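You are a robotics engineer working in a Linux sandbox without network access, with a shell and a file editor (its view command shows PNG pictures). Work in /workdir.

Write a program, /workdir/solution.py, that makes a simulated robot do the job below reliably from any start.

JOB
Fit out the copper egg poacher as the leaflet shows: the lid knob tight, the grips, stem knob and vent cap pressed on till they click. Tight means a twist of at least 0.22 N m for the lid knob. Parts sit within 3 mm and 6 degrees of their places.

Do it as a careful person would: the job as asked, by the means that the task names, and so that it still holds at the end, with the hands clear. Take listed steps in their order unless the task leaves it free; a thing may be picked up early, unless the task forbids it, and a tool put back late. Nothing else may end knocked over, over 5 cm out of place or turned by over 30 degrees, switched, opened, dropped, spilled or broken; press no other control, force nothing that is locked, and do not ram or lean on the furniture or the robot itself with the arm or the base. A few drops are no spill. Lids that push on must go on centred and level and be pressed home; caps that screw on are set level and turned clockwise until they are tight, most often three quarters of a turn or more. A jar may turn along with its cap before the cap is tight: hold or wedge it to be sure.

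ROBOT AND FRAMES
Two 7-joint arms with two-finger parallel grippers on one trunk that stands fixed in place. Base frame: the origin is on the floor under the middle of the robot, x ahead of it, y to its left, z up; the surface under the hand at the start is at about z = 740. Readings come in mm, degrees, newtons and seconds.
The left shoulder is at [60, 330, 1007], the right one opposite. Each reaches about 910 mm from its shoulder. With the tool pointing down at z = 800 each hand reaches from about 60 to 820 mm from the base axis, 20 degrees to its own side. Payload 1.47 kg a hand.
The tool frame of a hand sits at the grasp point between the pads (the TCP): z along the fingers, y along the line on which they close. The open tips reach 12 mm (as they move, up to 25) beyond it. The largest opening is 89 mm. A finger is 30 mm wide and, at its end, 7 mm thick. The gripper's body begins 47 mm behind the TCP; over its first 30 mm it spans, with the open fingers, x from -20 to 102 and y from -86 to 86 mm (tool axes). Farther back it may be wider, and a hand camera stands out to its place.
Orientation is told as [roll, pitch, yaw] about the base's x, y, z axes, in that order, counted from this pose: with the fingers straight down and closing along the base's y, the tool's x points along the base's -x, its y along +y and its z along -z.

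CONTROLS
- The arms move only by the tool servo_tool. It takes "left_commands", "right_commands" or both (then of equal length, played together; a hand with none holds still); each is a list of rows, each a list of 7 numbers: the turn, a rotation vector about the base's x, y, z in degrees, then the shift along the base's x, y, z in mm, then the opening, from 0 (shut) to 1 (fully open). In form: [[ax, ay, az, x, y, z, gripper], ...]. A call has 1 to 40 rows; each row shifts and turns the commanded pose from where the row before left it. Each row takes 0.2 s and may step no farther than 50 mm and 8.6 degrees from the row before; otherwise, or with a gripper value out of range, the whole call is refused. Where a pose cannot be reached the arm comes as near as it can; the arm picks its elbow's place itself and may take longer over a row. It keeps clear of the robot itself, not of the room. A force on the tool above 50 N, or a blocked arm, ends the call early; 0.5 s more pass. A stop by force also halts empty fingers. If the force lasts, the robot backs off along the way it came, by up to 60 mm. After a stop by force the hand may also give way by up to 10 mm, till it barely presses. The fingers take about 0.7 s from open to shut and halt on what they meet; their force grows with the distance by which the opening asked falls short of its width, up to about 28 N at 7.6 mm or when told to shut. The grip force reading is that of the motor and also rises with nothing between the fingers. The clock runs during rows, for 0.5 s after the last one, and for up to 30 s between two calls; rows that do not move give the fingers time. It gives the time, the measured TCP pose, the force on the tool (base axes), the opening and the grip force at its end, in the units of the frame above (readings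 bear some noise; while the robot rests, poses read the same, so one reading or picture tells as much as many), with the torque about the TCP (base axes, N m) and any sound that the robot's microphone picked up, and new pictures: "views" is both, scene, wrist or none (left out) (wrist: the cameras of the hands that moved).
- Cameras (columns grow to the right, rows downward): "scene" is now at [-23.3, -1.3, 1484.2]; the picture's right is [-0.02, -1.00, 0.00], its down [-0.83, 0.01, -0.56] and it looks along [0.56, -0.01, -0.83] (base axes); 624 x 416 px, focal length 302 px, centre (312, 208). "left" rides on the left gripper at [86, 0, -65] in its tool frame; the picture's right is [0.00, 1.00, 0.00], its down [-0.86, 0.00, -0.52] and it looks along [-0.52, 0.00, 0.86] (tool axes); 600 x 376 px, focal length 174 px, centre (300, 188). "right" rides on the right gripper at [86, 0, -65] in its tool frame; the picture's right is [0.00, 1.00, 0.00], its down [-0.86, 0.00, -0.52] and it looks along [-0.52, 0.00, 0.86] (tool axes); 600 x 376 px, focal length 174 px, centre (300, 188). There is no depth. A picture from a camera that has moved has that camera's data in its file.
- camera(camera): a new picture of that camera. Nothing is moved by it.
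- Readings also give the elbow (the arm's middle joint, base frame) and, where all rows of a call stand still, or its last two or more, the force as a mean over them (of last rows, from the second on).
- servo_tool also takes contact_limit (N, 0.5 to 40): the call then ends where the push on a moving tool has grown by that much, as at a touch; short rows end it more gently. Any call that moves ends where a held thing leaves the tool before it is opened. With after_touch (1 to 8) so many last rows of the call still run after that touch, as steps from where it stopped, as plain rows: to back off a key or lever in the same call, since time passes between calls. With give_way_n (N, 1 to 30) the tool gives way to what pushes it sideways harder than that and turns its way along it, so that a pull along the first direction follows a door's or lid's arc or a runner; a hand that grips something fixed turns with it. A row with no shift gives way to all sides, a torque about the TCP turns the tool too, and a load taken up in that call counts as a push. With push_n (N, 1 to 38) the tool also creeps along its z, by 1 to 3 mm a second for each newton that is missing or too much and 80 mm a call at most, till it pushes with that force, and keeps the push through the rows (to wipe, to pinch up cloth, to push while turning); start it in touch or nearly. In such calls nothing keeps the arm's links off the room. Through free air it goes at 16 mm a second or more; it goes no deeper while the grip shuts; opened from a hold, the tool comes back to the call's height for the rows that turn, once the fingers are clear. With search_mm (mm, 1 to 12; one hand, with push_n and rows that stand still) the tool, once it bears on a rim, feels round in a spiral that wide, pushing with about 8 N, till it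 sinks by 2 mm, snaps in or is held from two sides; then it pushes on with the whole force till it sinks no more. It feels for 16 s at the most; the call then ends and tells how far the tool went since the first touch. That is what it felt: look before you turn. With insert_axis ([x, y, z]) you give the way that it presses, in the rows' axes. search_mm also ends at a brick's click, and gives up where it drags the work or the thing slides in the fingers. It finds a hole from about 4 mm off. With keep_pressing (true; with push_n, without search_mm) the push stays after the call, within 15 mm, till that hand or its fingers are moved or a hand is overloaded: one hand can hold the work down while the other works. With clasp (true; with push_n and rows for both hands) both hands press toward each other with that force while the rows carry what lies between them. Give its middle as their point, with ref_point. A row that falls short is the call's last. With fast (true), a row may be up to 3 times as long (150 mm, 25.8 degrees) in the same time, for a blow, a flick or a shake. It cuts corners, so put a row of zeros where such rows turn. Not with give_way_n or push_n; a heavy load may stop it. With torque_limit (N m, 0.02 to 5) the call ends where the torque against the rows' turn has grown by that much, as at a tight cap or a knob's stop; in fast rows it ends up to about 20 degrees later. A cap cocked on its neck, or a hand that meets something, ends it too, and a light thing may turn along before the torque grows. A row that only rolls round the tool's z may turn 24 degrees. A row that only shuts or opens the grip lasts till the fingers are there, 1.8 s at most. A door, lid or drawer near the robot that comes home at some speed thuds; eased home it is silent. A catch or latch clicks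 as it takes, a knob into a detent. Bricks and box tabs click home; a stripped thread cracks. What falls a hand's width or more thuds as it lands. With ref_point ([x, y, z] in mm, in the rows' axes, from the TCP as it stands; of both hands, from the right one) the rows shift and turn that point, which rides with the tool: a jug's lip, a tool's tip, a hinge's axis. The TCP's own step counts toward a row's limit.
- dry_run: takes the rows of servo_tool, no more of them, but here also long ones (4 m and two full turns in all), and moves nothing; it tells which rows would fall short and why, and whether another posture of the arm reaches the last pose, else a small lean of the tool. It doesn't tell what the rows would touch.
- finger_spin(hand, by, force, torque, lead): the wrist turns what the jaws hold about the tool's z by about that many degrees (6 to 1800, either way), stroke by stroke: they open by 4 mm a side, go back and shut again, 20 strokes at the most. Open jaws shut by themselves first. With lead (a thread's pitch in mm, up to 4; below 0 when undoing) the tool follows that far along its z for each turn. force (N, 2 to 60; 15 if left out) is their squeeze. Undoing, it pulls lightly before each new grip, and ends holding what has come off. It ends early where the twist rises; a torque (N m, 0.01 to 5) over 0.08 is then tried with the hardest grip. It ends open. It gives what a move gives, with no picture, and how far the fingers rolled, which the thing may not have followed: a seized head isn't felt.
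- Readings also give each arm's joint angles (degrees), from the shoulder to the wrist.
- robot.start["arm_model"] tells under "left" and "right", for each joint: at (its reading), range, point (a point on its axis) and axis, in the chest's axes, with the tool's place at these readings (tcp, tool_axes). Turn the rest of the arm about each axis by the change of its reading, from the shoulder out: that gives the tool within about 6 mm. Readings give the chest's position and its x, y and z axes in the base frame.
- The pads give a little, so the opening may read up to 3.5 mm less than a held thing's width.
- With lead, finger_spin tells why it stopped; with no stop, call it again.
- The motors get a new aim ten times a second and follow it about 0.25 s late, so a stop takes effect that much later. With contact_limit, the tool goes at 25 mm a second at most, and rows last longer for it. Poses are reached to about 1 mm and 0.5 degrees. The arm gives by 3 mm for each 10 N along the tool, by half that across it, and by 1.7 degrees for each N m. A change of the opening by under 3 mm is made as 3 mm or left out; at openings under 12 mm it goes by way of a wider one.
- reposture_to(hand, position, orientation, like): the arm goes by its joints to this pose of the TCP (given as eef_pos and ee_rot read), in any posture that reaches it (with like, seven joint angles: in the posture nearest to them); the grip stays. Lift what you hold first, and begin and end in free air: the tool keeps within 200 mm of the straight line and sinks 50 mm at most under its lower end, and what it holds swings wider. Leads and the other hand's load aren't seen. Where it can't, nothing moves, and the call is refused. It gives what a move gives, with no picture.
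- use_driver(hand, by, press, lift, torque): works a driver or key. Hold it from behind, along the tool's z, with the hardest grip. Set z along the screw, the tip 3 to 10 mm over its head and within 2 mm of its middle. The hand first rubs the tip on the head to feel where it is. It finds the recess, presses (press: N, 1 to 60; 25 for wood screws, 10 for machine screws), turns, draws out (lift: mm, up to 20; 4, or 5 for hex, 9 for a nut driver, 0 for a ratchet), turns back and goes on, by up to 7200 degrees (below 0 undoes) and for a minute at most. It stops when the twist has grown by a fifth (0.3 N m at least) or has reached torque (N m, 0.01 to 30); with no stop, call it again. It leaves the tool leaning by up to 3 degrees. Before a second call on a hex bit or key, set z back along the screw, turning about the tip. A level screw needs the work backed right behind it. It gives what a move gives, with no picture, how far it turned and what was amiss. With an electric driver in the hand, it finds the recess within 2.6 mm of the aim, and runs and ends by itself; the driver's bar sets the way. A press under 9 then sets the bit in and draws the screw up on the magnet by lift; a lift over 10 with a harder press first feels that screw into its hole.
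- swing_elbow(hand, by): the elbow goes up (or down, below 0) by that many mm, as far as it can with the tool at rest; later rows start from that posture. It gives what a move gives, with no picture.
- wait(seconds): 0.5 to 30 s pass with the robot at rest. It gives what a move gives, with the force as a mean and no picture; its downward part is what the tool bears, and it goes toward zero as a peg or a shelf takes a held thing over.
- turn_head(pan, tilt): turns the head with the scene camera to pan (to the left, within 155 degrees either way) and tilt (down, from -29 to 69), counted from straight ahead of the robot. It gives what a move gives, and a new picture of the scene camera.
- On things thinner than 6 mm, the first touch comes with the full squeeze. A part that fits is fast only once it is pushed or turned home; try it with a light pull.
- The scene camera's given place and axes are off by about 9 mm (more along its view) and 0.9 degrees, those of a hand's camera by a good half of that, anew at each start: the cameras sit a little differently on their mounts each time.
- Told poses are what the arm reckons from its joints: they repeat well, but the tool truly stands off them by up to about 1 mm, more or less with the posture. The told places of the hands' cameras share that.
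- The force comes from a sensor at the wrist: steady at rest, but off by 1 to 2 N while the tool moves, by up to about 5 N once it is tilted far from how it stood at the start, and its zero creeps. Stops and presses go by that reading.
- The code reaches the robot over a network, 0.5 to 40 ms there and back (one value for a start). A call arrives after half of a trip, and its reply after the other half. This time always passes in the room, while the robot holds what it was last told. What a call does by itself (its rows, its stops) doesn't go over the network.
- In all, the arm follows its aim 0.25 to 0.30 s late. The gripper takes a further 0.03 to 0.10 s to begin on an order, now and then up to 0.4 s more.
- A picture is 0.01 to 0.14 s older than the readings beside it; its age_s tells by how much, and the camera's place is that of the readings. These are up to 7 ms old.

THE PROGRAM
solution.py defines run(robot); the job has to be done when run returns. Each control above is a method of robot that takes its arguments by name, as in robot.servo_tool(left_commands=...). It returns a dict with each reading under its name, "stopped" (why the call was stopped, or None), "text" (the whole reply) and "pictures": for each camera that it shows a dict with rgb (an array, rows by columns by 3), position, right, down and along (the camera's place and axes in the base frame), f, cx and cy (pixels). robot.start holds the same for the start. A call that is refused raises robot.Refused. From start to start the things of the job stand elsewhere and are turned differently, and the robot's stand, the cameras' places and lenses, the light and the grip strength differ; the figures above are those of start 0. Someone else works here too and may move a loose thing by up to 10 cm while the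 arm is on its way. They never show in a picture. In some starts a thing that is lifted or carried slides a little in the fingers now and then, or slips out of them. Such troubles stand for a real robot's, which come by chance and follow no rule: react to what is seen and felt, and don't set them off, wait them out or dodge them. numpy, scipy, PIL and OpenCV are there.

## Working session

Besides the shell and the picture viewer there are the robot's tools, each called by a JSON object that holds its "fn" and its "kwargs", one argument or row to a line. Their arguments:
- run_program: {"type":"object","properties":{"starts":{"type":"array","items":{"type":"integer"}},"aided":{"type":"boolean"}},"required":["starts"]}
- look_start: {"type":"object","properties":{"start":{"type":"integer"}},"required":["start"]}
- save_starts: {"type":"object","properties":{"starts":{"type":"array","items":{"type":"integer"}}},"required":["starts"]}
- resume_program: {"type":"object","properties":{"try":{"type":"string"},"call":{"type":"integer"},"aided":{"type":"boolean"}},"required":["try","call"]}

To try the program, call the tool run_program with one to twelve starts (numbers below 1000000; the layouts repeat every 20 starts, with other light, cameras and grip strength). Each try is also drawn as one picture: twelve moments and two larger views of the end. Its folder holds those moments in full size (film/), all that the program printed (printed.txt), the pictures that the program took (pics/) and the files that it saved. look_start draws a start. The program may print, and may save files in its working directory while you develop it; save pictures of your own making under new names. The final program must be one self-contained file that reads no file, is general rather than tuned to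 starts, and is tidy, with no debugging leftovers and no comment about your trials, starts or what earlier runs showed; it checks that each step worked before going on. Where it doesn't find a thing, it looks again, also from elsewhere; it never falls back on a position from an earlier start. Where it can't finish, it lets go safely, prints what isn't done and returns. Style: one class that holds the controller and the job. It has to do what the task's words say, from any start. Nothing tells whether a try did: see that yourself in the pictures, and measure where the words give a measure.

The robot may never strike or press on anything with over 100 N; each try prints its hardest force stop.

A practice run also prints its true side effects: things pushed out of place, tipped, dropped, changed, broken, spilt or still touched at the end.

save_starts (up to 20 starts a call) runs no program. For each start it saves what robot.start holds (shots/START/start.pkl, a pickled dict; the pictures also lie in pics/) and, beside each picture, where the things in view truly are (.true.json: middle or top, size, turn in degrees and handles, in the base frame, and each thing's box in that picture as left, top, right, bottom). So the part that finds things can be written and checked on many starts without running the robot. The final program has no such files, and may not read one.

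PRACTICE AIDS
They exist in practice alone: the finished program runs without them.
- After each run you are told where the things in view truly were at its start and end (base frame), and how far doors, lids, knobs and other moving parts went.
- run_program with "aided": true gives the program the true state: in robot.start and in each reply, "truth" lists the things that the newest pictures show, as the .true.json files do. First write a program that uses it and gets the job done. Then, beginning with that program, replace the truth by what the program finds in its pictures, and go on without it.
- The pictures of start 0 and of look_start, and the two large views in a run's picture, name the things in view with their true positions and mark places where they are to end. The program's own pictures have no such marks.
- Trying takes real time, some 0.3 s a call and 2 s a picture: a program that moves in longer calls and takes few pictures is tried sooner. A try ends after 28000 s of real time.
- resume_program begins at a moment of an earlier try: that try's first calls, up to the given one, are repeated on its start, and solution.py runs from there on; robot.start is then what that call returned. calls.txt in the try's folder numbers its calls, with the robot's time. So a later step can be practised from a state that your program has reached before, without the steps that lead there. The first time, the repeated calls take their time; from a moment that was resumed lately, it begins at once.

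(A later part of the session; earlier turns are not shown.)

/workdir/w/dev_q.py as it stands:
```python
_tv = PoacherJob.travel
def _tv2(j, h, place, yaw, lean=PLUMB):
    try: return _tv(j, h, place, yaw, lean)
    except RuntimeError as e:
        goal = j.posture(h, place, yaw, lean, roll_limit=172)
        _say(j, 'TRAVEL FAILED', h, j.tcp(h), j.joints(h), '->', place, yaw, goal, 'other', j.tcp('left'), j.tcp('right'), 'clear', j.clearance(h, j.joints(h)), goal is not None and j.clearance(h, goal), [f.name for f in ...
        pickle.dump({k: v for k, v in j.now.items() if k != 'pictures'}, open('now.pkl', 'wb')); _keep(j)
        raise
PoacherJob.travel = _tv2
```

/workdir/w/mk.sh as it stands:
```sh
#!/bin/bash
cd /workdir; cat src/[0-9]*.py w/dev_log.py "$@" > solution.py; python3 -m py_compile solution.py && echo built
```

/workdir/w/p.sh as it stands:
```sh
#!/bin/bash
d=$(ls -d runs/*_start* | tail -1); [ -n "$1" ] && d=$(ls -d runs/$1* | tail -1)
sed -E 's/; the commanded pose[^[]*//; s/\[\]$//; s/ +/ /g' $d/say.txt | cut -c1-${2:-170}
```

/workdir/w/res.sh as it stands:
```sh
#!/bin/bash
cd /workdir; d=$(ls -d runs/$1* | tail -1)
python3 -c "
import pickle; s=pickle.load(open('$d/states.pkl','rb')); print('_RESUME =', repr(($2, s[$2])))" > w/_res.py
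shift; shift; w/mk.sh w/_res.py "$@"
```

{"fn": "resume_program", "kwargs": {
  "try": "068_start253",
  "call": 395
}}

```text
start 253: the program ran to its end; ended at 1028 s after 91 calls; force stops 0; side effects: none; picture: runs/069_start253/film.png
truly, at the start (base frame, mm): copper pan middle [565.0, -20.0, 773.0], turned -90.0 degrees; cup rack middle [723.0, 330.0, 752.0], turned 164.0 degrees; egg cup middle [398.0, 159.0, 761.0], turned -12.0 degrees; egg cup middle [519.0, 339.0, 761.0], turned -1.0 degrees; egg cup middle [423.0, 420.0, 761.0], turned 15.0 degrees; egg cup middle [560.0, 178.0, 761.0], turned 46.0 degrees; copper lid middle [576.0, -376.0, 762.0], turned -89.0 degrees; brass knob collar middle [467.0, -199.0, 744.0], turned -91.0 degrees; side grip middle [369.0, -38.0, 747.0], turned -174.0 degrees; side grip middle [403.0, 32.0, 747.0], turned 68.0 degrees; stem knob middle [459.0, 229.0, 747.0], turned -137.0 degrees; lid knob middle [436.0, -33.0, 753.0], turned -78.0 degrees; vent cap middle [545.0, -183.0, 747.0], turned -148.0 degrees
truly, at the end (base frame, mm): copper pan middle [569.0, -19.0, 773.0], turned -91.0 degrees; cup rack middle [568.0, -19.0, 794.0], turned 90.0 degrees; egg cup middle [535.0, 16.0, 782.0], turned 136.0 degrees; egg cup middle [534.0, -53.0, 782.0], turned -135.0 degrees; egg cup middle [603.0, -53.0, 782.0], turned -47.0 degrees; egg cup middle [603.0, 15.0, 782.0], turned 44.0 degrees; copper lid middle [570.0, -19.0, 822.0], turned -91.0 degrees; brass knob collar middle [570.0, -19.0, 828.0], turned -67.0 degrees; side grip middle [570.0, 93.0, 802.0], turned -90.0 degrees; side grip middle [567.0, -131.0, 802.0], turned 88.0 degrees; stem knob middle [568.0, -19.0, 805.0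], turned -167.0 degrees; lid knob middle [570.0, -19.0, 846.0], turned -97.0 degrees; vent cap middle [570.0, -61.0, 831.0], turned -149.0 degrees
the poacher is fitted out
cpu 13
```

```bash
cd /workdir; w/p.sh 069_start253 170; w/res.sh 068_start253 333 w/dev_q.py
```

```text
 861 #0 == lid knob call 395 lost lid knob
 876 #4 leads lid knob [562.76 -16.64 843.5 0.37] [592.76 -16.64 828.5 0.3 ] [737.5 0. 746. 0.21] [502.76 -84.14 783.5 0.19]
 893 #10 identify lid knob [563. -17. 844.] [570. -19. 832. 57. 1. -2.] tilt 2 sc 0.79 
 893 #10 == lid knob call 416
 902 #12 poacher [569.58 -18.61 800. 268.62] d [-0.09 -0.14 0. -0.13] 0.85
 902 #12 OFF out of true lid [-1.1 2. 0. -1.3] 0.85 true 
 912 #12 took lid knob right [570.12 -18.65 833. 56.38] yaw 210 lean 0 0 off [-0.46 0. 33.3 ] w 33.2
 912 #12 in [0. 0. 0.] F [ 1.1 0.3 -0.3] j3 -1
 922 #12 tighten True (0.01, 15) [571.8 -17.5 865.6] y1.1 F[-2.8 -2.6 12.6] T0.38 w33.6
 922 #12 screwed [571.8 -17.5 865.6] y1.1 F[-2.8 -2.6 12.6] T0.38 w33.6
 929 #14 poacher [570.24 -17.59 800. 269.36] d [0.65 1.02 0. 0.81] 0.86
 929 #14 OFF out of true lid [-1.5 1.8 0. 0. ] 0.87 true 
 941 #18 OFF out of true lid [-1.2 1.9 0. 0.5] 0.85 true 
 957 #18 TRUED UP lid
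 968 #22 sits lid [ 0.3 0.1 0. -0.8] 0.85 true 
 968 #22 == vent cap call 460
 976 #24 poacher [568.42 -19.05 800. 269.24] d [-0.04 -0.07 0. 0.69] 0.85
 976 #24 sits lid [ 0.7 -0. 0. -0. ] 0.85 true 
 998 #26 took vent cap right [ 545.09 -182.64 740. 7.37] yaw 90 lean 0 0 off [-0.26 0. 26.3 ] w 14.7
 1009 #27 in [ 0.04 -0.2 0.6 ] F [ 0.9 -0.2 0.4] j3 2
 1010 #27 pressed [569. -60.8 850. ] y89.2 F[-3.1 -1.2 10.8] T0.02 w14.5
 1022 #29 poacher [569.68 -18.59 800. 269.31] d [1.25 0.46 0. 0.08] 0.85
 1022 #29 sits lid [0.2 1.1 0. 0.1] 0.85 true 
the poacher is fitted out
cpu 13
built
```

{"fn": "resume_program", "kwargs": {
  "try": "068_start253",
  "call": 333
}}

```text
start 253: the program ran to its end; ended at 933 s after 102 calls; force stops 0; side effects: none; picture: runs/070_start253/film.png
truly, at the start (base frame, mm): copper pan middle [565.0, -20.0, 773.0], turned -90.0 degrees; cup rack middle [723.0, 330.0, 752.0], turned 164.0 degrees; egg cup middle [398.0, 159.0, 761.0], turned -12.0 degrees; egg cup middle [519.0, 339.0, 761.0], turned -1.0 degrees; egg cup middle [423.0, 420.0, 761.0], turned 15.0 degrees; egg cup middle [560.0, 178.0, 761.0], turned 46.0 degrees; copper lid middle [576.0, -376.0, 762.0], turned -89.0 degrees; brass knob collar middle [467.0, -199.0, 744.0], turned -91.0 degrees; side grip middle [369.0, -38.0, 747.0], turned -174.0 degrees; side grip middle [403.0, 32.0, 747.0], turned 68.0 degrees; stem knob middle [459.0, 229.0, 747.0], turned -137.0 degrees; lid knob middle [436.0, -33.0, 753.0], turned -78.0 degrees; vent cap middle [545.0, -183.0, 747.0], turned -148.0 degrees
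truly, at the end (base frame, mm): copper pan middle [568.0, -20.0, 773.0], turned -90.0 degrees; cup rack middle [567.0, -19.0, 794.0], turned 90.0 degrees; egg cup middle [534.0, 15.0, 782.0], turned 136.0 degrees; egg cup middle [534.0, -54.0, 782.0], turned -135.0 degrees; egg cup middle [602.0, -53.0, 782.0], turned -46.0 degrees; egg cup middle [602.0, 15.0, 782.0], turned 44.0 degrees; copper lid middle [569.0, -19.0, 822.0], turned -90.0 degrees; brass knob collar middle [569.0, -19.0, 828.0], turned -66.0 degrees; side grip middle [569.0, 92.0, 802.0], turned -89.0 degrees; side grip middle [568.0, -132.0, 802.0], turned 88.0 degrees; stem knob middle [567.0, -19.0, 805.0], turned -167.0 degrees; lid knob middle [569.0, -19.0, 846.0], turned -93.0 degrees; vent cap middle [570.0, -61.0, 831.0], turned -147.0 degrees
the poacher is fitted out
cpu 11
```

```bash
cd /workdir; w/p.sh 070_start253 170
```

```text
 689 #0 == lid knob call 333
 695 #2 poacher [567.48 -19.89 800. 268.59] d [-0.15 -0.09 0. 0.11] 0.89
 695 #2 sits lid [ 0.6 -0.1 0. -1.3] 0.90 true 
 717 #4 took lid knob right [435.42 -32.53 740. 0. ] yaw 0 lean 0 0 off [ 0.18 -0. 33.2 ] w 33.2
 726 #5 in [ 0.04 -0.01 4. ] F [ 0.9 -0.3 0.3] j3 2
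 825 #5 tighten True (0.01, 15) [570.1 -19. 864.4] y-17.0 F[-2.3 -3.4 14.9] T0.33 w33.2
 825 #5 screwed [570.1 -19. 864.4] y-17.0 F[-2.3 -3.4 14.9] T0.33 w33.2
 836 #7 poacher [569.56 -18.81 800. 268.1 ] d [ 2.08 1.08 0. -0.55] 0.88
 836 #7 OFF out of true lid [-0.6 1.9 0. -2. ] 0.89 true 
 847 #11 OFF out of true lid [-0.5 2.1 0. -2.1] 0.88 true 
 863 #11 TRUED UP lid
 874 #15 sits lid [0.1 0.1 0. 0.7] 0.86 true 
 874 #15 == vent cap call 409
 882 #17 poacher [567.57 -19.2 800. 270.75] d [-0.07 0.11 0. 0.22] 0.81
 882 #17 sits lid [ 0.5 -0. 0. 0.7] 0.82 true 
 904 #19 took vent cap right [ 545.12 -182.6 740. 5.67] yaw 90 lean 0 0 off [ 0.1 0. 26.5] w 14.7
 914 #20 in [-0.15 -0.1 1.1 ] F [0.3 0.2 0.2] j3 0
 916 #20 pressed [568.9 -60.6 850.7] y90.7 F[-3.2 -2.5 10.9] T0.02 w14.7
 927 #22 poacher [568.7 -18.67 800. 270.45] d [ 1.13 0.53 0. -0.07] 0.85
 927 #22 sits lid [-0.2 0.6 0. 0.9] 0.85 true 
the poacher is fitted out
cpu 11
```

```bash
cd /workdir; for f in runs/06[058]_*/say.txt runs/059_*/say.txt; do awk '/ in \[/{t=$1} /screwed/{printf "%d ", $1-t}' $f; done; echo; w/mk.sh w/dev_q.py
```

```text
99 98 103 95 100 99 97 102 100 100 120 99 90 100 90 97 99 102 95 98 98 97 96 97 98 96 100 97 102 99 104 98 104 97 104 98 96 96 91 98 92 97 100 98 99 99 
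built
```

{"fn": "run_program", "kwargs": {
  "starts": [271,272,273,274,275,276,277,278,279,280,281,282]
}}

```text
start 271: the program ran to its end; ended at 634 s after 374 calls; force stops 0; side effects: none; picture: runs/071_start271/film.png
truly, at the start (base frame, mm): copper pan middle [406.0, -80.0, 773.0], turned -92.0 degrees; cup rack middle [478.0, 219.0, 752.0], turned -98.0 degrees; egg cup middle [249.0, -116.0, 761.0], turned 82.0 degrees; egg cup middle [282.0, 205.0, 761.0], turned 12.0 degrees; egg cup middle [308.0, 359.0, 761.0], turned 111.0 degrees; egg cup middle [322.0, 110.0, 761.0], turned 64.0 degrees; copper lid middle [586.0, -415.0, 762.0], turned 75.0 degrees; brass knob collar middle [363.0, -264.0, 744.0], turned 13.0 degrees; side grip middle [263.0, 16.0, 747.0], turned -78.0 degrees; side grip middle [553.0, -195.0, 747.0], turned 1.0 degrees; stem knob middle [213.0, 290.0, 747.0], turned -175.0 degrees; lid knob middle [258.0, -187.0, 753.0], turned -83.0 degrees; vent cap middle [395.0, -383.0, 747.0], turned 84.0 degrees; leaflet middle [701.0, 18.0, 873.0], turned -90.0 degrees
truly, at the end (base frame, mm): copper pan middle [406.0, -80.0, 773.0], turned -92.0 degrees; cup rack middle [478.0, 219.0, 752.0], turned -98.0 degrees; egg cup middle [249.0, -116.0, 761.0], turned 82.0 degrees; egg cup middle [282.0, 205.0, 761.0], turned 12.0 degrees; egg cup middle [308.0, 359.0, 761.0], turned 111.0 degrees; egg cup middle [322.0, 110.0, 761.0], turned 64.0 degrees; copper lid middle [586.0, -415.0, 762.0], turned 75.0 degrees; brass knob collar middle [363.0, -264.0, 744.0], turned 13.0 degrees; side grip middle [263.0, 16.0, 747.0], turned -78.0 degrees; side grip middle [553.0, -195.0, 747.0], turned 1.0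 degrees; stem knob middle [213.0, 290.0, 747.0], turned -175.0 degrees; lid knob middle [258.0, -187.0, 753.0], turned -83.0 degrees; vent cap middle [395.0, -383.0, 747.0], turned 84.0 degrees
setback: need at least one array to concatenate
setback: need at least one array to concatenate
setback: need at least one array to concatenate
setback: need at least one array to concatenate
setback: need at least one array to concatenate
setback: need at least one array to concatenate
setback: need at least one array to concatenate
setback: need at least one array to concatenate
setback: need at least one array to concatenate
setback: need at least one array to concatenate
setback: need at least one array to concatenate
setback: need at least one array to concatenate
not fitted: 2 x side grip, 1 x rack, 1 x stem knob, 4 x egg cup, 1 x lid, 1 x collar, 1 x lid knob, 1 x vent cap
cpu 155

start 272: the program ran to its end; ended at 643 s after 374 calls; force stops 0; side effects: none; picture: runs/071_start272/film.png
truly, at the start (base frame, mm): copper pan middle [465.0, 30.0, 773.0], turned -90.0 degrees; cup rack middle [588.0, 306.0, 752.0], turned -97.0 degrees; egg cup middle [390.0, 545.0, 761.0], turned 141.0 degrees; egg cup middle [419.0, 232.0, 761.0], turned 8.0 degrees; egg cup middle [308.0, 423.0, 761.0], turned -58.0 degrees; egg cup middle [606.0, 87.0, 761.0], turned -60.0 degrees; copper lid middle [524.0, -301.0, 762.0], turned -78.0 degrees; brass knob collar middle [405.0, -459.0, 744.0], turned 154.0 degrees; side grip middle [324.0, 12.0, 747.0], turned 97.0 degrees; side grip middle [280.0, -190.0, 747.0], turned 153.0 degrees; stem knob middle [394.0, 395.0, 747.0], turned 56.0 degrees; lid knob middle [300.0, -51.0, 753.0], turned 177.0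 degrees; vent cap middle [340.0, -190.0, 747.0], turned 166.0 degrees
truly, at the end (base frame, mm): copper pan middle [465.0, 30.0, 773.0], turned -90.0 degrees; cup rack middle [588.0, 306.0, 752.0], turned -97.0 degrees; egg cup middle [390.0, 545.0, 761.0], turned 141.0 degrees; egg cup middle [419.0, 232.0, 761.0], turned 8.0 degrees; egg cup middle [308.0, 423.0, 761.0], turned -58.0 degrees; egg cup middle [606.0, 87.0, 761.0], turned -60.0 degrees; copper lid middle [524.0, -301.0, 762.0], turned -78.0 degrees; brass knob collar middle [405.0, -459.0, 744.0], turned 154.0 degrees; side grip middle [324.0, 12.0, 747.0], turned 97.0 degrees; side grip middle [280.0, -190.0, 747.0], turned 153.0 degrees; stem knob middle [394.0, 395.0, 747.0], turned 56.0 degrees; lid knob middle [300.0, -51.0, 753.0], turned 177.0 degrees; vent cap middle [340.0, -190.0, 747.0], turned 166.0 degrees
setback: need at least one array to concatenate
setback: need at least one array to concatenate
setback: need at least one array to concatenate
setback: need at least one array to concatenate
setback: need at least one array to concatenate
setback: need at least one array to concatenate
setback: need at least one array to concatenate
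setback: need at least one array to concatenate
setback: need at least one array to concatenate
setback: need at least one array to concatenate
setback: need at least one array to concatenate
setback: need at least one array to concatenate
not fitted: 2 x side grip, 1 x rack, 1 x stem knob, 4 x egg cup, 1 x lid, 1 x collar, 1 x lid knob, 1 x vent cap
cpu 147

start 273: the program ran to its end; ended at 633 s after 374 calls; force stops 0; side effects: none; picture: runs/071_start273/film.png
truly, at the start (base frame, mm): copper pan middle [565.0, -20.0, 773.0], turned -90.0 degrees; cup rack middle [723.0, 330.0, 752.0], turned 164.0 degrees; egg cup middle [398.0, 159.0, 761.0], turned -12.0 degrees; egg cup middle [519.0, 339.0, 761.0], turned -1.0 degrees; egg cup middle [423.0, 420.0, 761.0], turned 15.0 degrees; egg cup middle [560.0, 178.0, 761.0], turned 46.0 degrees; copper lid middle [576.0, -376.0, 762.0], turned -89.0 degrees; brass knob collar middle [467.0, -199.0, 744.0], turned -91.0 degrees; side grip middle [369.0, -38.0, 747.0], turned -174.0 degrees; side grip middle [403.0, 32.0, 747.0], turned 68.0 degrees; stem knob middle [459.0, 229.0, 747.0], turned -137.0 degrees; lid knob middle [436.0, -33.0, 753.0], turned -78.0 degrees; vent cap middle [545.0, -183.0, 747.0], turned -148.0 degrees
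truly, at the end (base frame, mm): copper pan middle [565.0, -20.0, 773.0], turned -90.0 degrees; cup rack middle [723.0, 330.0, 752.0], turned 164.0 degrees; egg cup middle [398.0, 159.0, 761.0], turned -12.0 degrees; egg cup middle [519.0, 339.0, 761.0], turned -1.0 degrees; egg cup middle [423.0, 420.0, 761.0], turned 15.0 degrees; egg cup middle [560.0, 178.0, 761.0], turned 46.0 degrees; copper lid middle [576.0, -376.0, 762.0], turned -89.0 degrees; brass knob collar middle [467.0, -199.0, 744.0], turned -91.0 degrees; side grip middle [369.0, -38.0, 747.0], turned -174.0 degrees; side grip middle [403.0, 32.0, 747.0], turned 68.0 degrees; stem knob middle [459.0, 229.0, 747.0], turned -137.0 degrees; lid knob middle [436.0, -33.0, 753.0], turned -78.0 degrees; vent cap middle [545.0, -183.0, 747.0], turned -148.0 degrees
setback: need at least one array to concatenate
setback: need at least one array to concatenate
setback: need at least one array to concatenate
setback: need at least one array to concatenate
setback: need at least one array to concatenate
setback: need at least one array to concatenate
setback: need at least one array to concatenate
setback: need at least one array to concatenate
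setback: need at least one array to concatenate
setback: need at least one array to concatenate
setback: need at least one array to concatenate
setback: need at least one array to concatenate
not fitted: 2 x side grip, 1 x rack, 1 x stem knob, 4 x egg cup, 1 x lid, 1 x collar, 1 x lid knob, 1 x vent cap
cpu 152

start 274: the program ran to its end; ended at 647 s after 374 calls; force stops 0; side effects: none; picture: runs/071_start274/film.png
truly, at the start (base frame, mm): copper pan middle [639.0, 96.0, 773.0], turned -94.0 degrees; cup rack middle [700.0, 374.0, 752.0], turned -73.0 degrees; egg cup middle [446.0, 328.0, 761.0], turned -12.0 degrees; egg cup middle [542.0, 449.0, 761.0], turned -22.0 degrees; egg cup middle [559.0, 620.0, 761.0], turned -46.0 degrees; egg cup middle [534.0, 307.0, 761.0], turned 61.0 degrees; copper lid middle [670.0, -203.0, 762.0], turned 37.0 degrees; brass knob collar middle [495.0, -83.0, 744.0], turned -50.0 degrees; side grip middle [417.0, 112.0, 747.0], turned -174.0 degrees; side grip middle [496.0, 157.0, 747.0], turned -3.0 degrees; stem knob middle [445.0, 220.0, 747.0], turned -51.0 degrees; lid knob middle [494.0, -163.0, 753.0], turned 66.0 degrees; vent cap middle [585.0, -378.0, 747.0], turned 5.0 degrees
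truly, at the end (base frame, mm): copper pan middle [639.0, 96.0, 773.0], turned -94.0 degrees; cup rack middle [700.0, 374.0, 752.0], turned -73.0 degrees; egg cup middle [446.0, 328.0, 761.0], turned -12.0 degrees; egg cup middle [542.0, 449.0, 761.0], turned -22.0 degrees; egg cup middle [559.0, 620.0, 761.0], turned -46.0 degrees; egg cup middle [534.0, 307.0, 761.0], turned 61.0 degrees; copper lid middle [670.0, -203.0, 762.0], turned 37.0 degrees; brass knob collar middle [495.0, -83.0, 744.0], turned -50.0 degrees; side grip middle [417.0, 112.0, 747.0], turned -174.0 degrees; side grip middle [496.0, 157.0, 747.0], turned -3.0 degrees; stem knob middle [445.0, 220.0, 747.0], turned -51.0 degrees; lid knob middle [494.0, -163.0, 753.0], turned 66.0 degrees; vent cap middle [585.0, -378.0, 747.0], turned 5.0 degrees; stitched buffing mop middle [580.0, -640.0, 1111.0], turned -150.0 degrees
setback: need at least one array to concatenate
setback: need at least one array to concatenate
setback: need at least one array to concatenate
setback: need at least one array to concatenate
setback: need at least one array to concatenate
setback: need at least one array to concatenate
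setback: need at least one array to concatenate
setback: need at least one array to concatenate
setback: need at least one array to concatenate
setback: need at least one array to concatenate
setback: need at least one array to concatenate
setback: need at least one array to concatenate
not fitted: 2 x side grip, 1 x rack, 1 x stem knob, 4 x egg cup, 1 x lid, 1 x collar, 1 x lid knob, 1 x vent cap
cpu 157

start 275: the program ran to its end; ended at 644 s after 374 calls; force stops 0; side effects: none; picture: runs/071_start275/film.png
truly, at the start (base frame, mm): copper pan middle [415.0, -20.0, 773.0], turned -90.0 degrees; cup rack middle [563.0, 240.0, 752.0], turned 119.0 degrees; egg cup middle [241.0, 207.0, 761.0], turned 102.0 degrees; egg cup middle [371.0, 426.0, 761.0], turned 112.0 degrees; egg cup middle [265.0, 21.0, 761.0], turned -85.0 degrees; egg cup middle [369.0, 319.0, 761.0], turned -141.0 degrees; copper lid middle [452.0, -362.0, 762.0], turned -107.0 degrees; brass knob collar middle [286.0, -172.0, 744.0], turned -93.0 degrees; side grip middle [545.0, 29.0, 747.0], turned -171.0 degrees; side grip middle [274.0, 113.0, 747.0], turned 92.0 degrees; stem knob middle [461.0, 469.0, 747.0], turned 139.0 degrees; lid knob middle [263.0, -284.0, 753.0], turned 93.0 degrees; vent cap middle [212.0, -232.0, 747.0], turned -78.0 degrees; leaflet middle [684.0, -101.0, 873.0], turned -90.0 degrees
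truly, at the end (base frame, mm): copper pan middle [415.0, -20.0, 773.0], turned -90.0 degrees; cup rack middle [563.0, 240.0, 752.0], turned 119.0 degrees; egg cup middle [241.0, 207.0, 761.0], turned 102.0 degrees; egg cup middle [371.0, 426.0, 761.0], turned 112.0 degrees; egg cup middle [265.0, 21.0, 761.0], turned -85.0 degrees; egg cup middle [369.0, 319.0, 761.0], turned -141.0 degrees; copper lid middle [452.0, -362.0, 762.0], turned -107.0 degrees; brass knob collar middle [286.0, -172.0, 744.0], turned -93.0 degrees; side grip middle [545.0, 29.0, 747.0], turned -171.0 degrees; side grip middle [274.0, 113.0, 747.0], turned 92.0 degrees; stem knob middle [461.0, 469.0, 747.0], turned 139.0 degrees; lid knob middle [263.0, -284.0, 753.0], turned 93.0 degrees; vent cap middle [212.0, -232.0, 747.0], turned -78.0 degrees
setback: need at least one array to concatenate
setback: need at least one array to concatenate
setback: need at least one array to concatenate
setback: need at least one array to concatenate
setback: need at least one array to concatenate
setback: need at least one array to concatenate
setback: need at least one array to concatenate
setback: need at least one array to concatenate
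setback: need at least one array to concatenate
setback: need at least one array to concatenate
setback: need at least one array to concatenate
setback: need at least one array to concatenate
not fitted: 2 x side grip, 1 x rack, 1 x stem knob, 4 x egg cup, 1 x lid, 1 x collar, 1 x lid knob, 1 x vent cap
cpu 153

start 276: the program ran to its end; ended at 628 s after 374 calls; force stops 0; side effects: none; picture: runs/071_start276/film.png
truly, at the start (base frame, mm): copper pan middle [440.0, 103.0, 773.0], turned 177.0 degrees; cup rack middle [597.0, 336.0, 752.0], turned -61.0 degrees; egg cup middle [362.0, 376.0, 761.0], turned -65.0 degrees; egg cup middle [256.0, 484.0, 761.0], turned -141.0 degrees; egg cup middle [426.0, 628.0, 761.0], turned 0.0 degrees; egg cup middle [418.0, 267.0, 761.0], turned 19.0 degrees; copper lid middle [473.0, -199.0, 762.0], turned 34.0 degrees; brass knob collar middle [255.0, 42.0, 744.0], turned -119.0 degrees; side grip middle [270.0, 179.0, 747.0], turned -26.0 degrees; side grip middle [255.0, -45.0, 747.0], turned 35.0 degrees; stem knob middle [526.0, 520.0, 747.0], turned 81.0 degrees; lid knob middle [223.0, -273.0, 753.0], turned -54.0 degrees; vent cap middle [280.0, -184.0, 747.0], turned -17.0 degrees; leaflet middle [744.0, -24.0, 873.0], turned -91.0 degrees
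truly, at the end (base frame, mm): copper pan middle [440.0, 103.0, 773.0], turned 177.0 degrees; cup rack middle [597.0, 336.0, 752.0], turned -61.0 degrees; egg cup middle [362.0, 376.0, 761.0], turned -65.0 degrees; egg cup middle [256.0, 484.0, 761.0], turned -141.0 degrees; egg cup middle [426.0, 628.0, 761.0], turned 0.0 degrees; egg cup middle [418.0, 267.0, 761.0], turned 19.0 degrees; copper lid middle [473.0, -199.0, 762.0], turned 34.0 degrees; brass knob collar middle [255.0, 42.0, 744.0], turned -119.0 degrees; side grip middle [270.0, 179.0, 747.0], turned -26.0 degrees; side grip middle [255.0, -45.0, 747.0], turned 35.0 degrees; stem knob middle [526.0, 520.0, 747.0], turned 81.0 degrees; lid knob middle [223.0, -273.0, 753.0], turned -54.0 degrees; vent cap middle [280.0, -184.0, 747.0], turned -17.0 degrees
setback: need at least one array to concatenate
setback: need at least one array to concatenate
setback: need at least one array to concatenate
setback: need at least one array to concatenate
setback: need at least one array to concatenate
setback: need at least one array to concatenate
setback: need at least one array to concatenate
setback: need at least one array to concatenate
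setback: need at least one array to concatenate
setback: need at least one array to concatenate
setback: need at least one array to concatenate
setback: need at least one array to concatenate
not fitted: 2 x side grip, 1 x rack, 1 x stem knob, 4 x egg cup, 1 x lid, 1 x collar, 1 x lid knob, 1 x vent cap
cpu 150

start 277: the program ran to its end; ended at 637 s after 374 calls; force stops 0; side effects: none; picture: runs/071_start277/film.png
truly, at the start (base frame, mm): copper pan middle [515.0, 30.0, 773.0], turned -90.0 degrees; cup rack middle [621.0, 296.0, 752.0], turned -74.0 degrees; egg cup middle [353.0, 174.0, 761.0], turned -16.0 degrees; egg cup middle [403.0, 347.0, 761.0], turned 148.0 degrees; egg cup middle [595.0, 485.0, 761.0], turned -154.0 degrees; egg cup middle [463.0, 243.0, 761.0], turned 51.0 degrees; copper lid middle [568.0, -258.0, 762.0], turned -70.0 degrees; brass knob collar middle [385.0, -199.0, 744.0], turned 84.0 degrees; side grip middle [372.0, 48.0, 747.0], turned -135.0 degrees; side grip middle [345.0, -53.0, 747.0], turned -168.0 degrees; stem knob middle [475.0, 550.0, 747.0], turned 166.0 degrees; lid knob middle [351.0, -326.0, 753.0], turned -142.0 degrees; vent cap middle [308.0, -210.0, 747.0], turned -12.0 degrees
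truly, at the end (base frame, mm): copper pan middle [515.0, 30.0, 773.0], turned -90.0 degrees; cup rack middle [621.0, 296.0, 752.0], turned -74.0 degrees; egg cup middle [353.0, 174.0, 761.0], turned -16.0 degrees; egg cup middle [403.0, 347.0, 761.0], turned 148.0 degrees; egg cup middle [595.0, 485.0, 761.0], turned -154.0 degrees; egg cup middle [463.0, 243.0, 761.0], turned 51.0 degrees; copper lid middle [568.0, -258.0, 762.0], turned -70.0 degrees; brass knob collar middle [385.0, -199.0, 744.0], turned 84.0 degrees; side grip middle [372.0, 48.0, 747.0], turned -135.0 degrees; side grip middle [345.0, -53.0, 747.0], turned -168.0 degrees; stem knob middle [475.0, 550.0, 747.0], turned 166.0 degrees; lid knob middle [351.0, -326.0, 753.0], turned -142.0 degrees; vent cap middle [308.0, -210.0, 747.0], turned -12.0 degrees
setback: need at least one array to concatenate
setback: need at least one array to concatenate
setback: need at least one array to concatenate
setback: need at least one array to concatenate
setback: need at least one array to concatenate
setback: need at least one array to concatenate
setback: need at least one array to concatenate
setback: need at least one array to concatenate
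setback: need at least one array to concatenate
setback: need at least one array to concatenate
setback: need at least one array to concatenate
setback: need at least one array to concatenate
not fitted: 2 x side grip, 1 x rack, 1 x stem knob, 4 x egg cup, 1 x lid, 1 x collar, 1 x lid knob, 1 x vent cap
cpu 158

start 278: the program ran to its end; ended at 620 s after 374 calls; force stops 0; side effects: none; picture: runs/071_start278/film.png
truly, at the start (base frame, mm): copper pan middle [421.0, 23.0, 773.0], turned -90.0 degrees; cup rack middle [518.0, 298.0, 752.0], turned -175.0 degrees; egg cup middle [312.0, 461.0, 761.0], turned 160.0 degrees; egg cup middle [291.0, 350.0, 761.0], turned 29.0 degrees; egg cup middle [518.0, 480.0, 761.0], turned 103.0 degrees; egg cup middle [368.0, 238.0, 761.0], turned 48.0 degrees; copper lid middle [533.0, -329.0, 762.0], turned -41.0 degrees; brass knob collar middle [312.0, -157.0, 744.0], turned -168.0 degrees; side grip middle [273.0, 142.0, 747.0], turned 161.0 degrees; side grip middle [284.0, 32.0, 747.0], turned 14.0 degrees; stem knob middle [237.0, 255.0, 747.0], turned -97.0 degrees; lid knob middle [285.0, -279.0, 753.0], turned 94.0 degrees; vent cap middle [339.0, -330.0, 747.0], turned 72.0 degrees; leaflet middle [744.0, 84.0, 873.0], turned -96.0 degrees
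truly, at the end (base frame, mm): copper pan middle [421.0, 23.0, 773.0], turned -90.0 degrees; cup rack middle [518.0, 298.0, 752.0], turned -175.0 degrees; egg cup middle [312.0, 461.0, 761.0], turned 160.0 degrees; egg cup middle [291.0, 350.0, 761.0], turned 29.0 degrees; egg cup middle [518.0, 480.0, 761.0], turned 103.0 degrees; egg cup middle [368.0, 238.0, 761.0], turned 48.0 degrees; copper lid middle [533.0, -329.0, 762.0], turned -41.0 degrees; brass knob collar middle [312.0, -157.0, 744.0], turned -168.0 degrees; side grip middle [273.0, 142.0, 747.0], turned 161.0 degrees; side grip middle [284.0, 32.0, 747.0], turned 14.0 degrees; stem knob middle [237.0, 255.0, 747.0], turned -97.0 degrees; lid knob middle [285.0, -279.0, 753.0], turned 94.0 degrees; vent cap middle [339.0, -330.0, 747.0], turned 72.0 degrees; stitched buffing mop middle [580.0, -740.0, 1111.0], turned 170.0 degrees
setback: need at least one array to concatenate
setback: need at least one array to concatenate
setback: need at least one array to concatenate
setback: need at least one array to concatenate
setback: need at least one array to concatenate
setback: need at least one array to concatenate
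setback: need at least one array to concatenate
setback: need at least one array to concatenate
setback: need at least one array to concatenate
setback: need at least one array to concatenate
setback: need at least one array to concatenate
setback: need at least one array to concatenate
not fitted: 2 x side grip, 1 x rack, 1 x stem knob, 4 x egg cup, 1 x lid, 1 x collar, 1 x lid knob, 1 x vent cap
cpu 151

start 279: the program ran to its end; ended at 625 s after 374 calls; force stops 0; side effects: none; picture: runs/071_start279/film.png
truly, at the start (base frame, mm): copper pan middle [415.0, 80.0, 773.0], turned -90.0 degrees; cup rack middle [601.0, 448.0, 752.0], turned 74.0 degrees; egg cup middle [248.0, 276.0, 761.0], turned -32.0 degrees; egg cup middle [370.0, 586.0, 761.0], turned -31.0 degrees; egg cup middle [554.0, 261.0, 761.0], turned -51.0 degrees; egg cup middle [340.0, 279.0, 761.0], turned 85.0 degrees; copper lid middle [433.0, -282.0, 762.0], turned 144.0 degrees; brass knob collar middle [242.0, -106.0, 744.0], turned 47.0 degrees; side grip middle [564.0, 20.0, 747.0], turned 137.0 degrees; side grip middle [537.0, -101.0, 747.0], turned 155.0 degrees; stem knob middle [424.0, 298.0, 747.0], turned -76.0 degrees; lid knob middle [448.0, -104.0, 753.0], turned -126.0 degrees; vent cap middle [315.0, -96.0, 747.0], turned 165.0 degrees; leaflet middle [724.0, 22.0, 873.0], turned -91.0 degrees
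truly, at the end (base frame, mm): copper pan middle [415.0, 80.0, 773.0], turned -90.0 degrees; cup rack middle [601.0, 448.0, 752.0], turned 74.0 degrees; egg cup middle [248.0, 276.0, 761.0], turned -32.0 degrees; egg cup middle [370.0, 586.0, 761.0], turned -31.0 degrees; egg cup middle [554.0, 261.0, 761.0], turned -51.0 degrees; egg cup middle [340.0, 279.0, 761.0], turned 85.0 degrees; copper lid middle [433.0, -282.0, 762.0], turned 144.0 degrees; brass knob collar middle [242.0, -106.0, 744.0], turned 47.0 degrees; side grip middle [564.0, 20.0, 747.0], turned 137.0 degrees; side grip middle [537.0, -101.0, 747.0], turned 155.0 degrees; stem knob middle [424.0, 298.0, 747.0], turned -76.0 degrees; lid knob middle [448.0, -104.0, 753.0], turned -126.0 degrees; vent cap middle [315.0, -96.0, 747.0], turned 165.0 degrees; stitched buffing mop middle [380.0, -690.0, 1111.0], turned -150.0 degrees; stitched buffing mop middle [580.0, -690.0, 1111.0], turned 170.0 degrees
setback: need at least one array to concatenate
setback: need at least one array to concatenate
setback: need at least one array to concatenate
setback: need at least one array to concatenate
setback: need at least one array to concatenate
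setback: need at least one array to concatenate
setback: need at least one array to concatenate
setback: need at least one array to concatenate
setback: need at least one array to concatenate
setback: need at least one array to concatenate
setback: need at least one array to concatenate
setback: need at least one array to concatenate
not fitted: 2 x side grip, 1 x rack, 1 x stem knob, 4 x egg cup, 1 x lid, 1 x collar, 1 x lid knob, 1 x vent cap
cpu 148

start 280: the program ran to its end; ended at 641 s after 374 calls; force stops 0; side effects: none; picture: runs/071_start280/film.png
truly, at the start (base frame, mm): copper pan middle [486.0, -44.0, 773.0], turned -90.0 degrees; cup rack middle [617.0, 385.0, 752.0], turned 114.0 degrees; egg cup middle [386.0, 163.0, 761.0], turned 164.0 degrees; egg cup middle [457.0, 321.0, 761.0], turned -9.0 degrees; egg cup middle [347.0, 315.0, 761.0], turned -47.0 degrees; egg cup middle [548.0, 137.0, 761.0], turned -40.0 degrees; copper lid middle [522.0, -398.0, 762.0], turned -100.0 degrees; brass knob collar middle [522.0, -232.0, 744.0], turned -102.0 degrees; side grip middle [297.0, -28.0, 747.0], turned -169.0 degrees; side grip middle [341.0, -160.0, 747.0], turned 143.0 degrees; stem knob middle [366.0, -5.0, 747.0], turned -38.0 degrees; lid knob middle [357.0, -334.0, 753.0], turned -94.0 degrees; vent cap middle [451.0, -214.0, 747.0], turned 8.0 degrees; leaflet middle [720.0, -21.0, 873.0], turned -94.0 degrees
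truly, at the end (base frame, mm): copper pan middle [486.0, -44.0, 773.0], turned -90.0 degrees; cup rack middle [617.0, 385.0, 752.0], turned 114.0 degrees; egg cup middle [386.0, 163.0, 761.0], turned 164.0 degrees; egg cup middle [457.0, 321.0, 761.0], turned -9.0 degrees; egg cup middle [347.0, 315.0, 761.0], turned -47.0 degrees; egg cup middle [548.0, 137.0, 761.0], turned -40.0 degrees; copper lid middle [522.0, -398.0, 762.0], turned -100.0 degrees; brass knob collar middle [522.0, -232.0, 744.0], turned -102.0 degrees; side grip middle [297.0, -28.0, 747.0], turned -169.0 degrees; side grip middle [341.0, -160.0, 747.0], turned 143.0 degrees; stem knob middle [366.0, -5.0, 747.0], turned -38.0 degrees; lid knob middle [357.0, -334.0, 753.0], turned -94.0 degrees; vent cap middle [451.0, -214.0, 747.0], turned 8.0 degrees
setback: need at least one array to concatenate
setback: need at least one array to concatenate
setback: need at least one array to concatenate
setback: need at least one array to concatenate
setback: need at least one array to concatenate
setback: need at least one array to concatenate
setback: need at least one array to concatenate
setback: need at least one array to concatenate
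setback: need at least one array to concatenate
setback: need at least one array to concatenate
setback: need at least one array to concatenate
setback: need at least one array to concatenate
not fitted: 2 x side grip, 1 x rack, 1 x stem knob, 4 x egg cup, 1 x lid, 1 x collar, 1 x lid knob, 1 x vent cap
cpu 146

start 281: the program ran to its end; ended at 635 s after 374 calls; force stops 0; side effects: none; picture: runs/071_start281/film.png
truly, at the start (base frame, mm): copper pan middle [565.0, -20.0, 773.0], turned -90.0 degrees; cup rack middle [637.0, 255.0, 752.0], turned -73.0 degrees; egg cup middle [397.0, 173.0, 761.0], turned -19.0 degrees; egg cup middle [405.0, 290.0, 761.0], turned 7.0 degrees; egg cup middle [560.0, 487.0, 761.0], turned 110.0 degrees; egg cup middle [489.0, 159.0, 761.0], turned 77.0 degrees; copper lid middle [551.0, -304.0, 762.0], turned -94.0 degrees; brass knob collar middle [378.0, -245.0, 744.0], turned 5.0 degrees; side grip middle [392.0, 42.0, 747.0], turned -43.0 degrees; side grip middle [707.0, 47.0, 747.0], turned -148.0 degrees; stem knob middle [587.0, 386.0, 747.0], turned -85.0 degrees; lid knob middle [402.0, -367.0, 753.0], turned -140.0 degrees; vent cap middle [402.0, -105.0, 747.0], turned 154.0 degrees
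truly, at the end (base frame, mm): copper pan middle [565.0, -20.0, 773.0], turned -90.0 degrees; cup rack middle [637.0, 255.0, 752.0], turned -73.0 degrees; egg cup middle [397.0, 173.0, 761.0], turned -19.0 degrees; egg cup middle [405.0, 290.0, 761.0], turned 7.0 degrees; egg cup middle [560.0, 487.0, 761.0], turned 110.0 degrees; egg cup middle [489.0, 159.0, 761.0], turned 77.0 degrees; copper lid middle [551.0, -304.0, 762.0], turned -94.0 degrees; brass knob collar middle [378.0, -245.0, 744.0], turned 5.0 degrees; side grip middle [392.0, 42.0, 747.0], turned -43.0 degrees; side grip middle [707.0, 47.0, 747.0], turned -148.0 degrees; stem knob middle [587.0, 386.0, 747.0], turned -85.0 degrees; lid knob middle [402.0, -367.0, 753.0], turned -140.0 degrees
setback: need at least one array to concatenate
setback: need at least one array to concatenate
setback: need at least one array to concatenate
setback: need at least one array to concatenate
setback: need at least one array to concatenate
setback: need at least one array to concatenate
setback: need at least one array to concatenate
setback: need at least one array to concatenate
setback: need at least one array to concatenate
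setback: need at least one array to concatenate
setback: need at least one array to concatenate
setback: need at least one array to concatenate
not fitted: 2 x side grip, 1 x rack, 1 x stem knob, 4 x egg cup, 1 x lid, 1 x collar, 1 x lid knob, 1 x vent cap
cpu 151

start 282: the program ran to its end; ended at 625 s after 374 calls; force stops 0; side effects: none; picture: runs/071_start282/film.png
truly, at the start (base frame, mm): copper pan middle [464.0, 161.0, 773.0], turned -172.0 degrees; cup rack middle [443.0, 402.0, 752.0], turned -43.0 degrees; egg cup middle [272.0, 352.0, 761.0], turned -7.0 degrees; egg cup middle [243.0, 597.0, 761.0], turned -10.0 degrees; egg cup middle [487.0, 574.0, 761.0], turned 124.0 degrees; egg cup middle [259.0, 434.0, 761.0], turned 177.0 degrees; copper lid middle [484.0, -169.0, 762.0], turned -91.0 degrees; brass knob collar middle [305.0, -155.0, 744.0], turned -53.0 degrees; side grip middle [255.0, 171.0, 747.0], turned 115.0 degrees; side grip middle [318.0, -33.0, 747.0], turned 73.0 degrees; stem knob middle [319.0, 549.0, 747.0], turned 62.0 degrees; lid knob middle [289.0, -266.0, 753.0], turned -157.0 degrees; vent cap middle [217.0, -203.0, 747.0], turned -28.0 degrees; leaflet middle [744.0, 179.0, 873.0], turned -96.0 degrees
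truly, at the end (base frame, mm): copper pan middle [464.0, 161.0, 773.0], turned -172.0 degrees; cup rack middle [443.0, 402.0, 752.0], turned -43.0 degrees; egg cup middle [272.0, 352.0, 761.0], turned -7.0 degrees; egg cup middle [243.0, 597.0, 761.0], turned -10.0 degrees; egg cup middle [487.0, 574.0, 761.0], turned 124.0 degrees; egg cup middle [259.0, 434.0, 761.0], turned 177.0 degrees; copper lid middle [484.0, -169.0, 762.0], turned -91.0 degrees; brass knob collar middle [305.0, -155.0, 744.0], turned -53.0 degrees; side grip middle [255.0, 171.0, 747.0], turned 115.0 degrees; side grip middle [318.0, -33.0, 747.0], turned 73.0 degrees; stem knob middle [319.0, 549.0, 747.0], turned 62.0 degrees; lid knob middle [289.0, -266.0, 753.0], turned -157.0 degrees; vent cap middle [217.0, -203.0, 747.0], turned -28.0 degrees; stitched buffing mop middle [380.0, -640.0, 1111.0], turned -150.0 degrees
setback: need at least one array to concatenate
setback: need at least one array to concatenate
setback: need at least one array to concatenate
setback: need at least one array to concatenate
setback: need at least one array to concatenate
setback: need at least one array to concatenate
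setback: need at least one array to concatenate
setback: need at least one array to concatenate
setback: need at least one array to concatenate
setback: need at least one array to concatenate
setback: need at least one array to concatenate
setback: need at least one array to concatenate
not fitted: 2 x side grip, 1 x rack, 1 x stem knob, 4 x egg cup, 1 x lid, 1 x collar, 1 x lid knob, 1 x vent cap
cpu 142
```

```bash
cd /workdir; ls; wc -l src/*.py; grep -n "review" src/*.py
```

```text
__pycache__
final_066.py
old
pics
runs
shots
solution.py
src
src_bak_052
src_bak_065
start0
w
   324 src/00_head.py
   322 src/10_motion.py
   208 src/20_vision.py
   298 src/30_survey.py
   222 src/35_hunt.py
   239 src/40_plan.py
   417 src/50_work.py
  2030 total
src/30_survey.py:188:    def review(self, views):
src/30_survey.py:255:            self.things = without(self.things, *without(self.review(views), self.anchor()))
src/50_work.py:16:        self.review(views)
src/50_work.py:156:            self.review(views)
```

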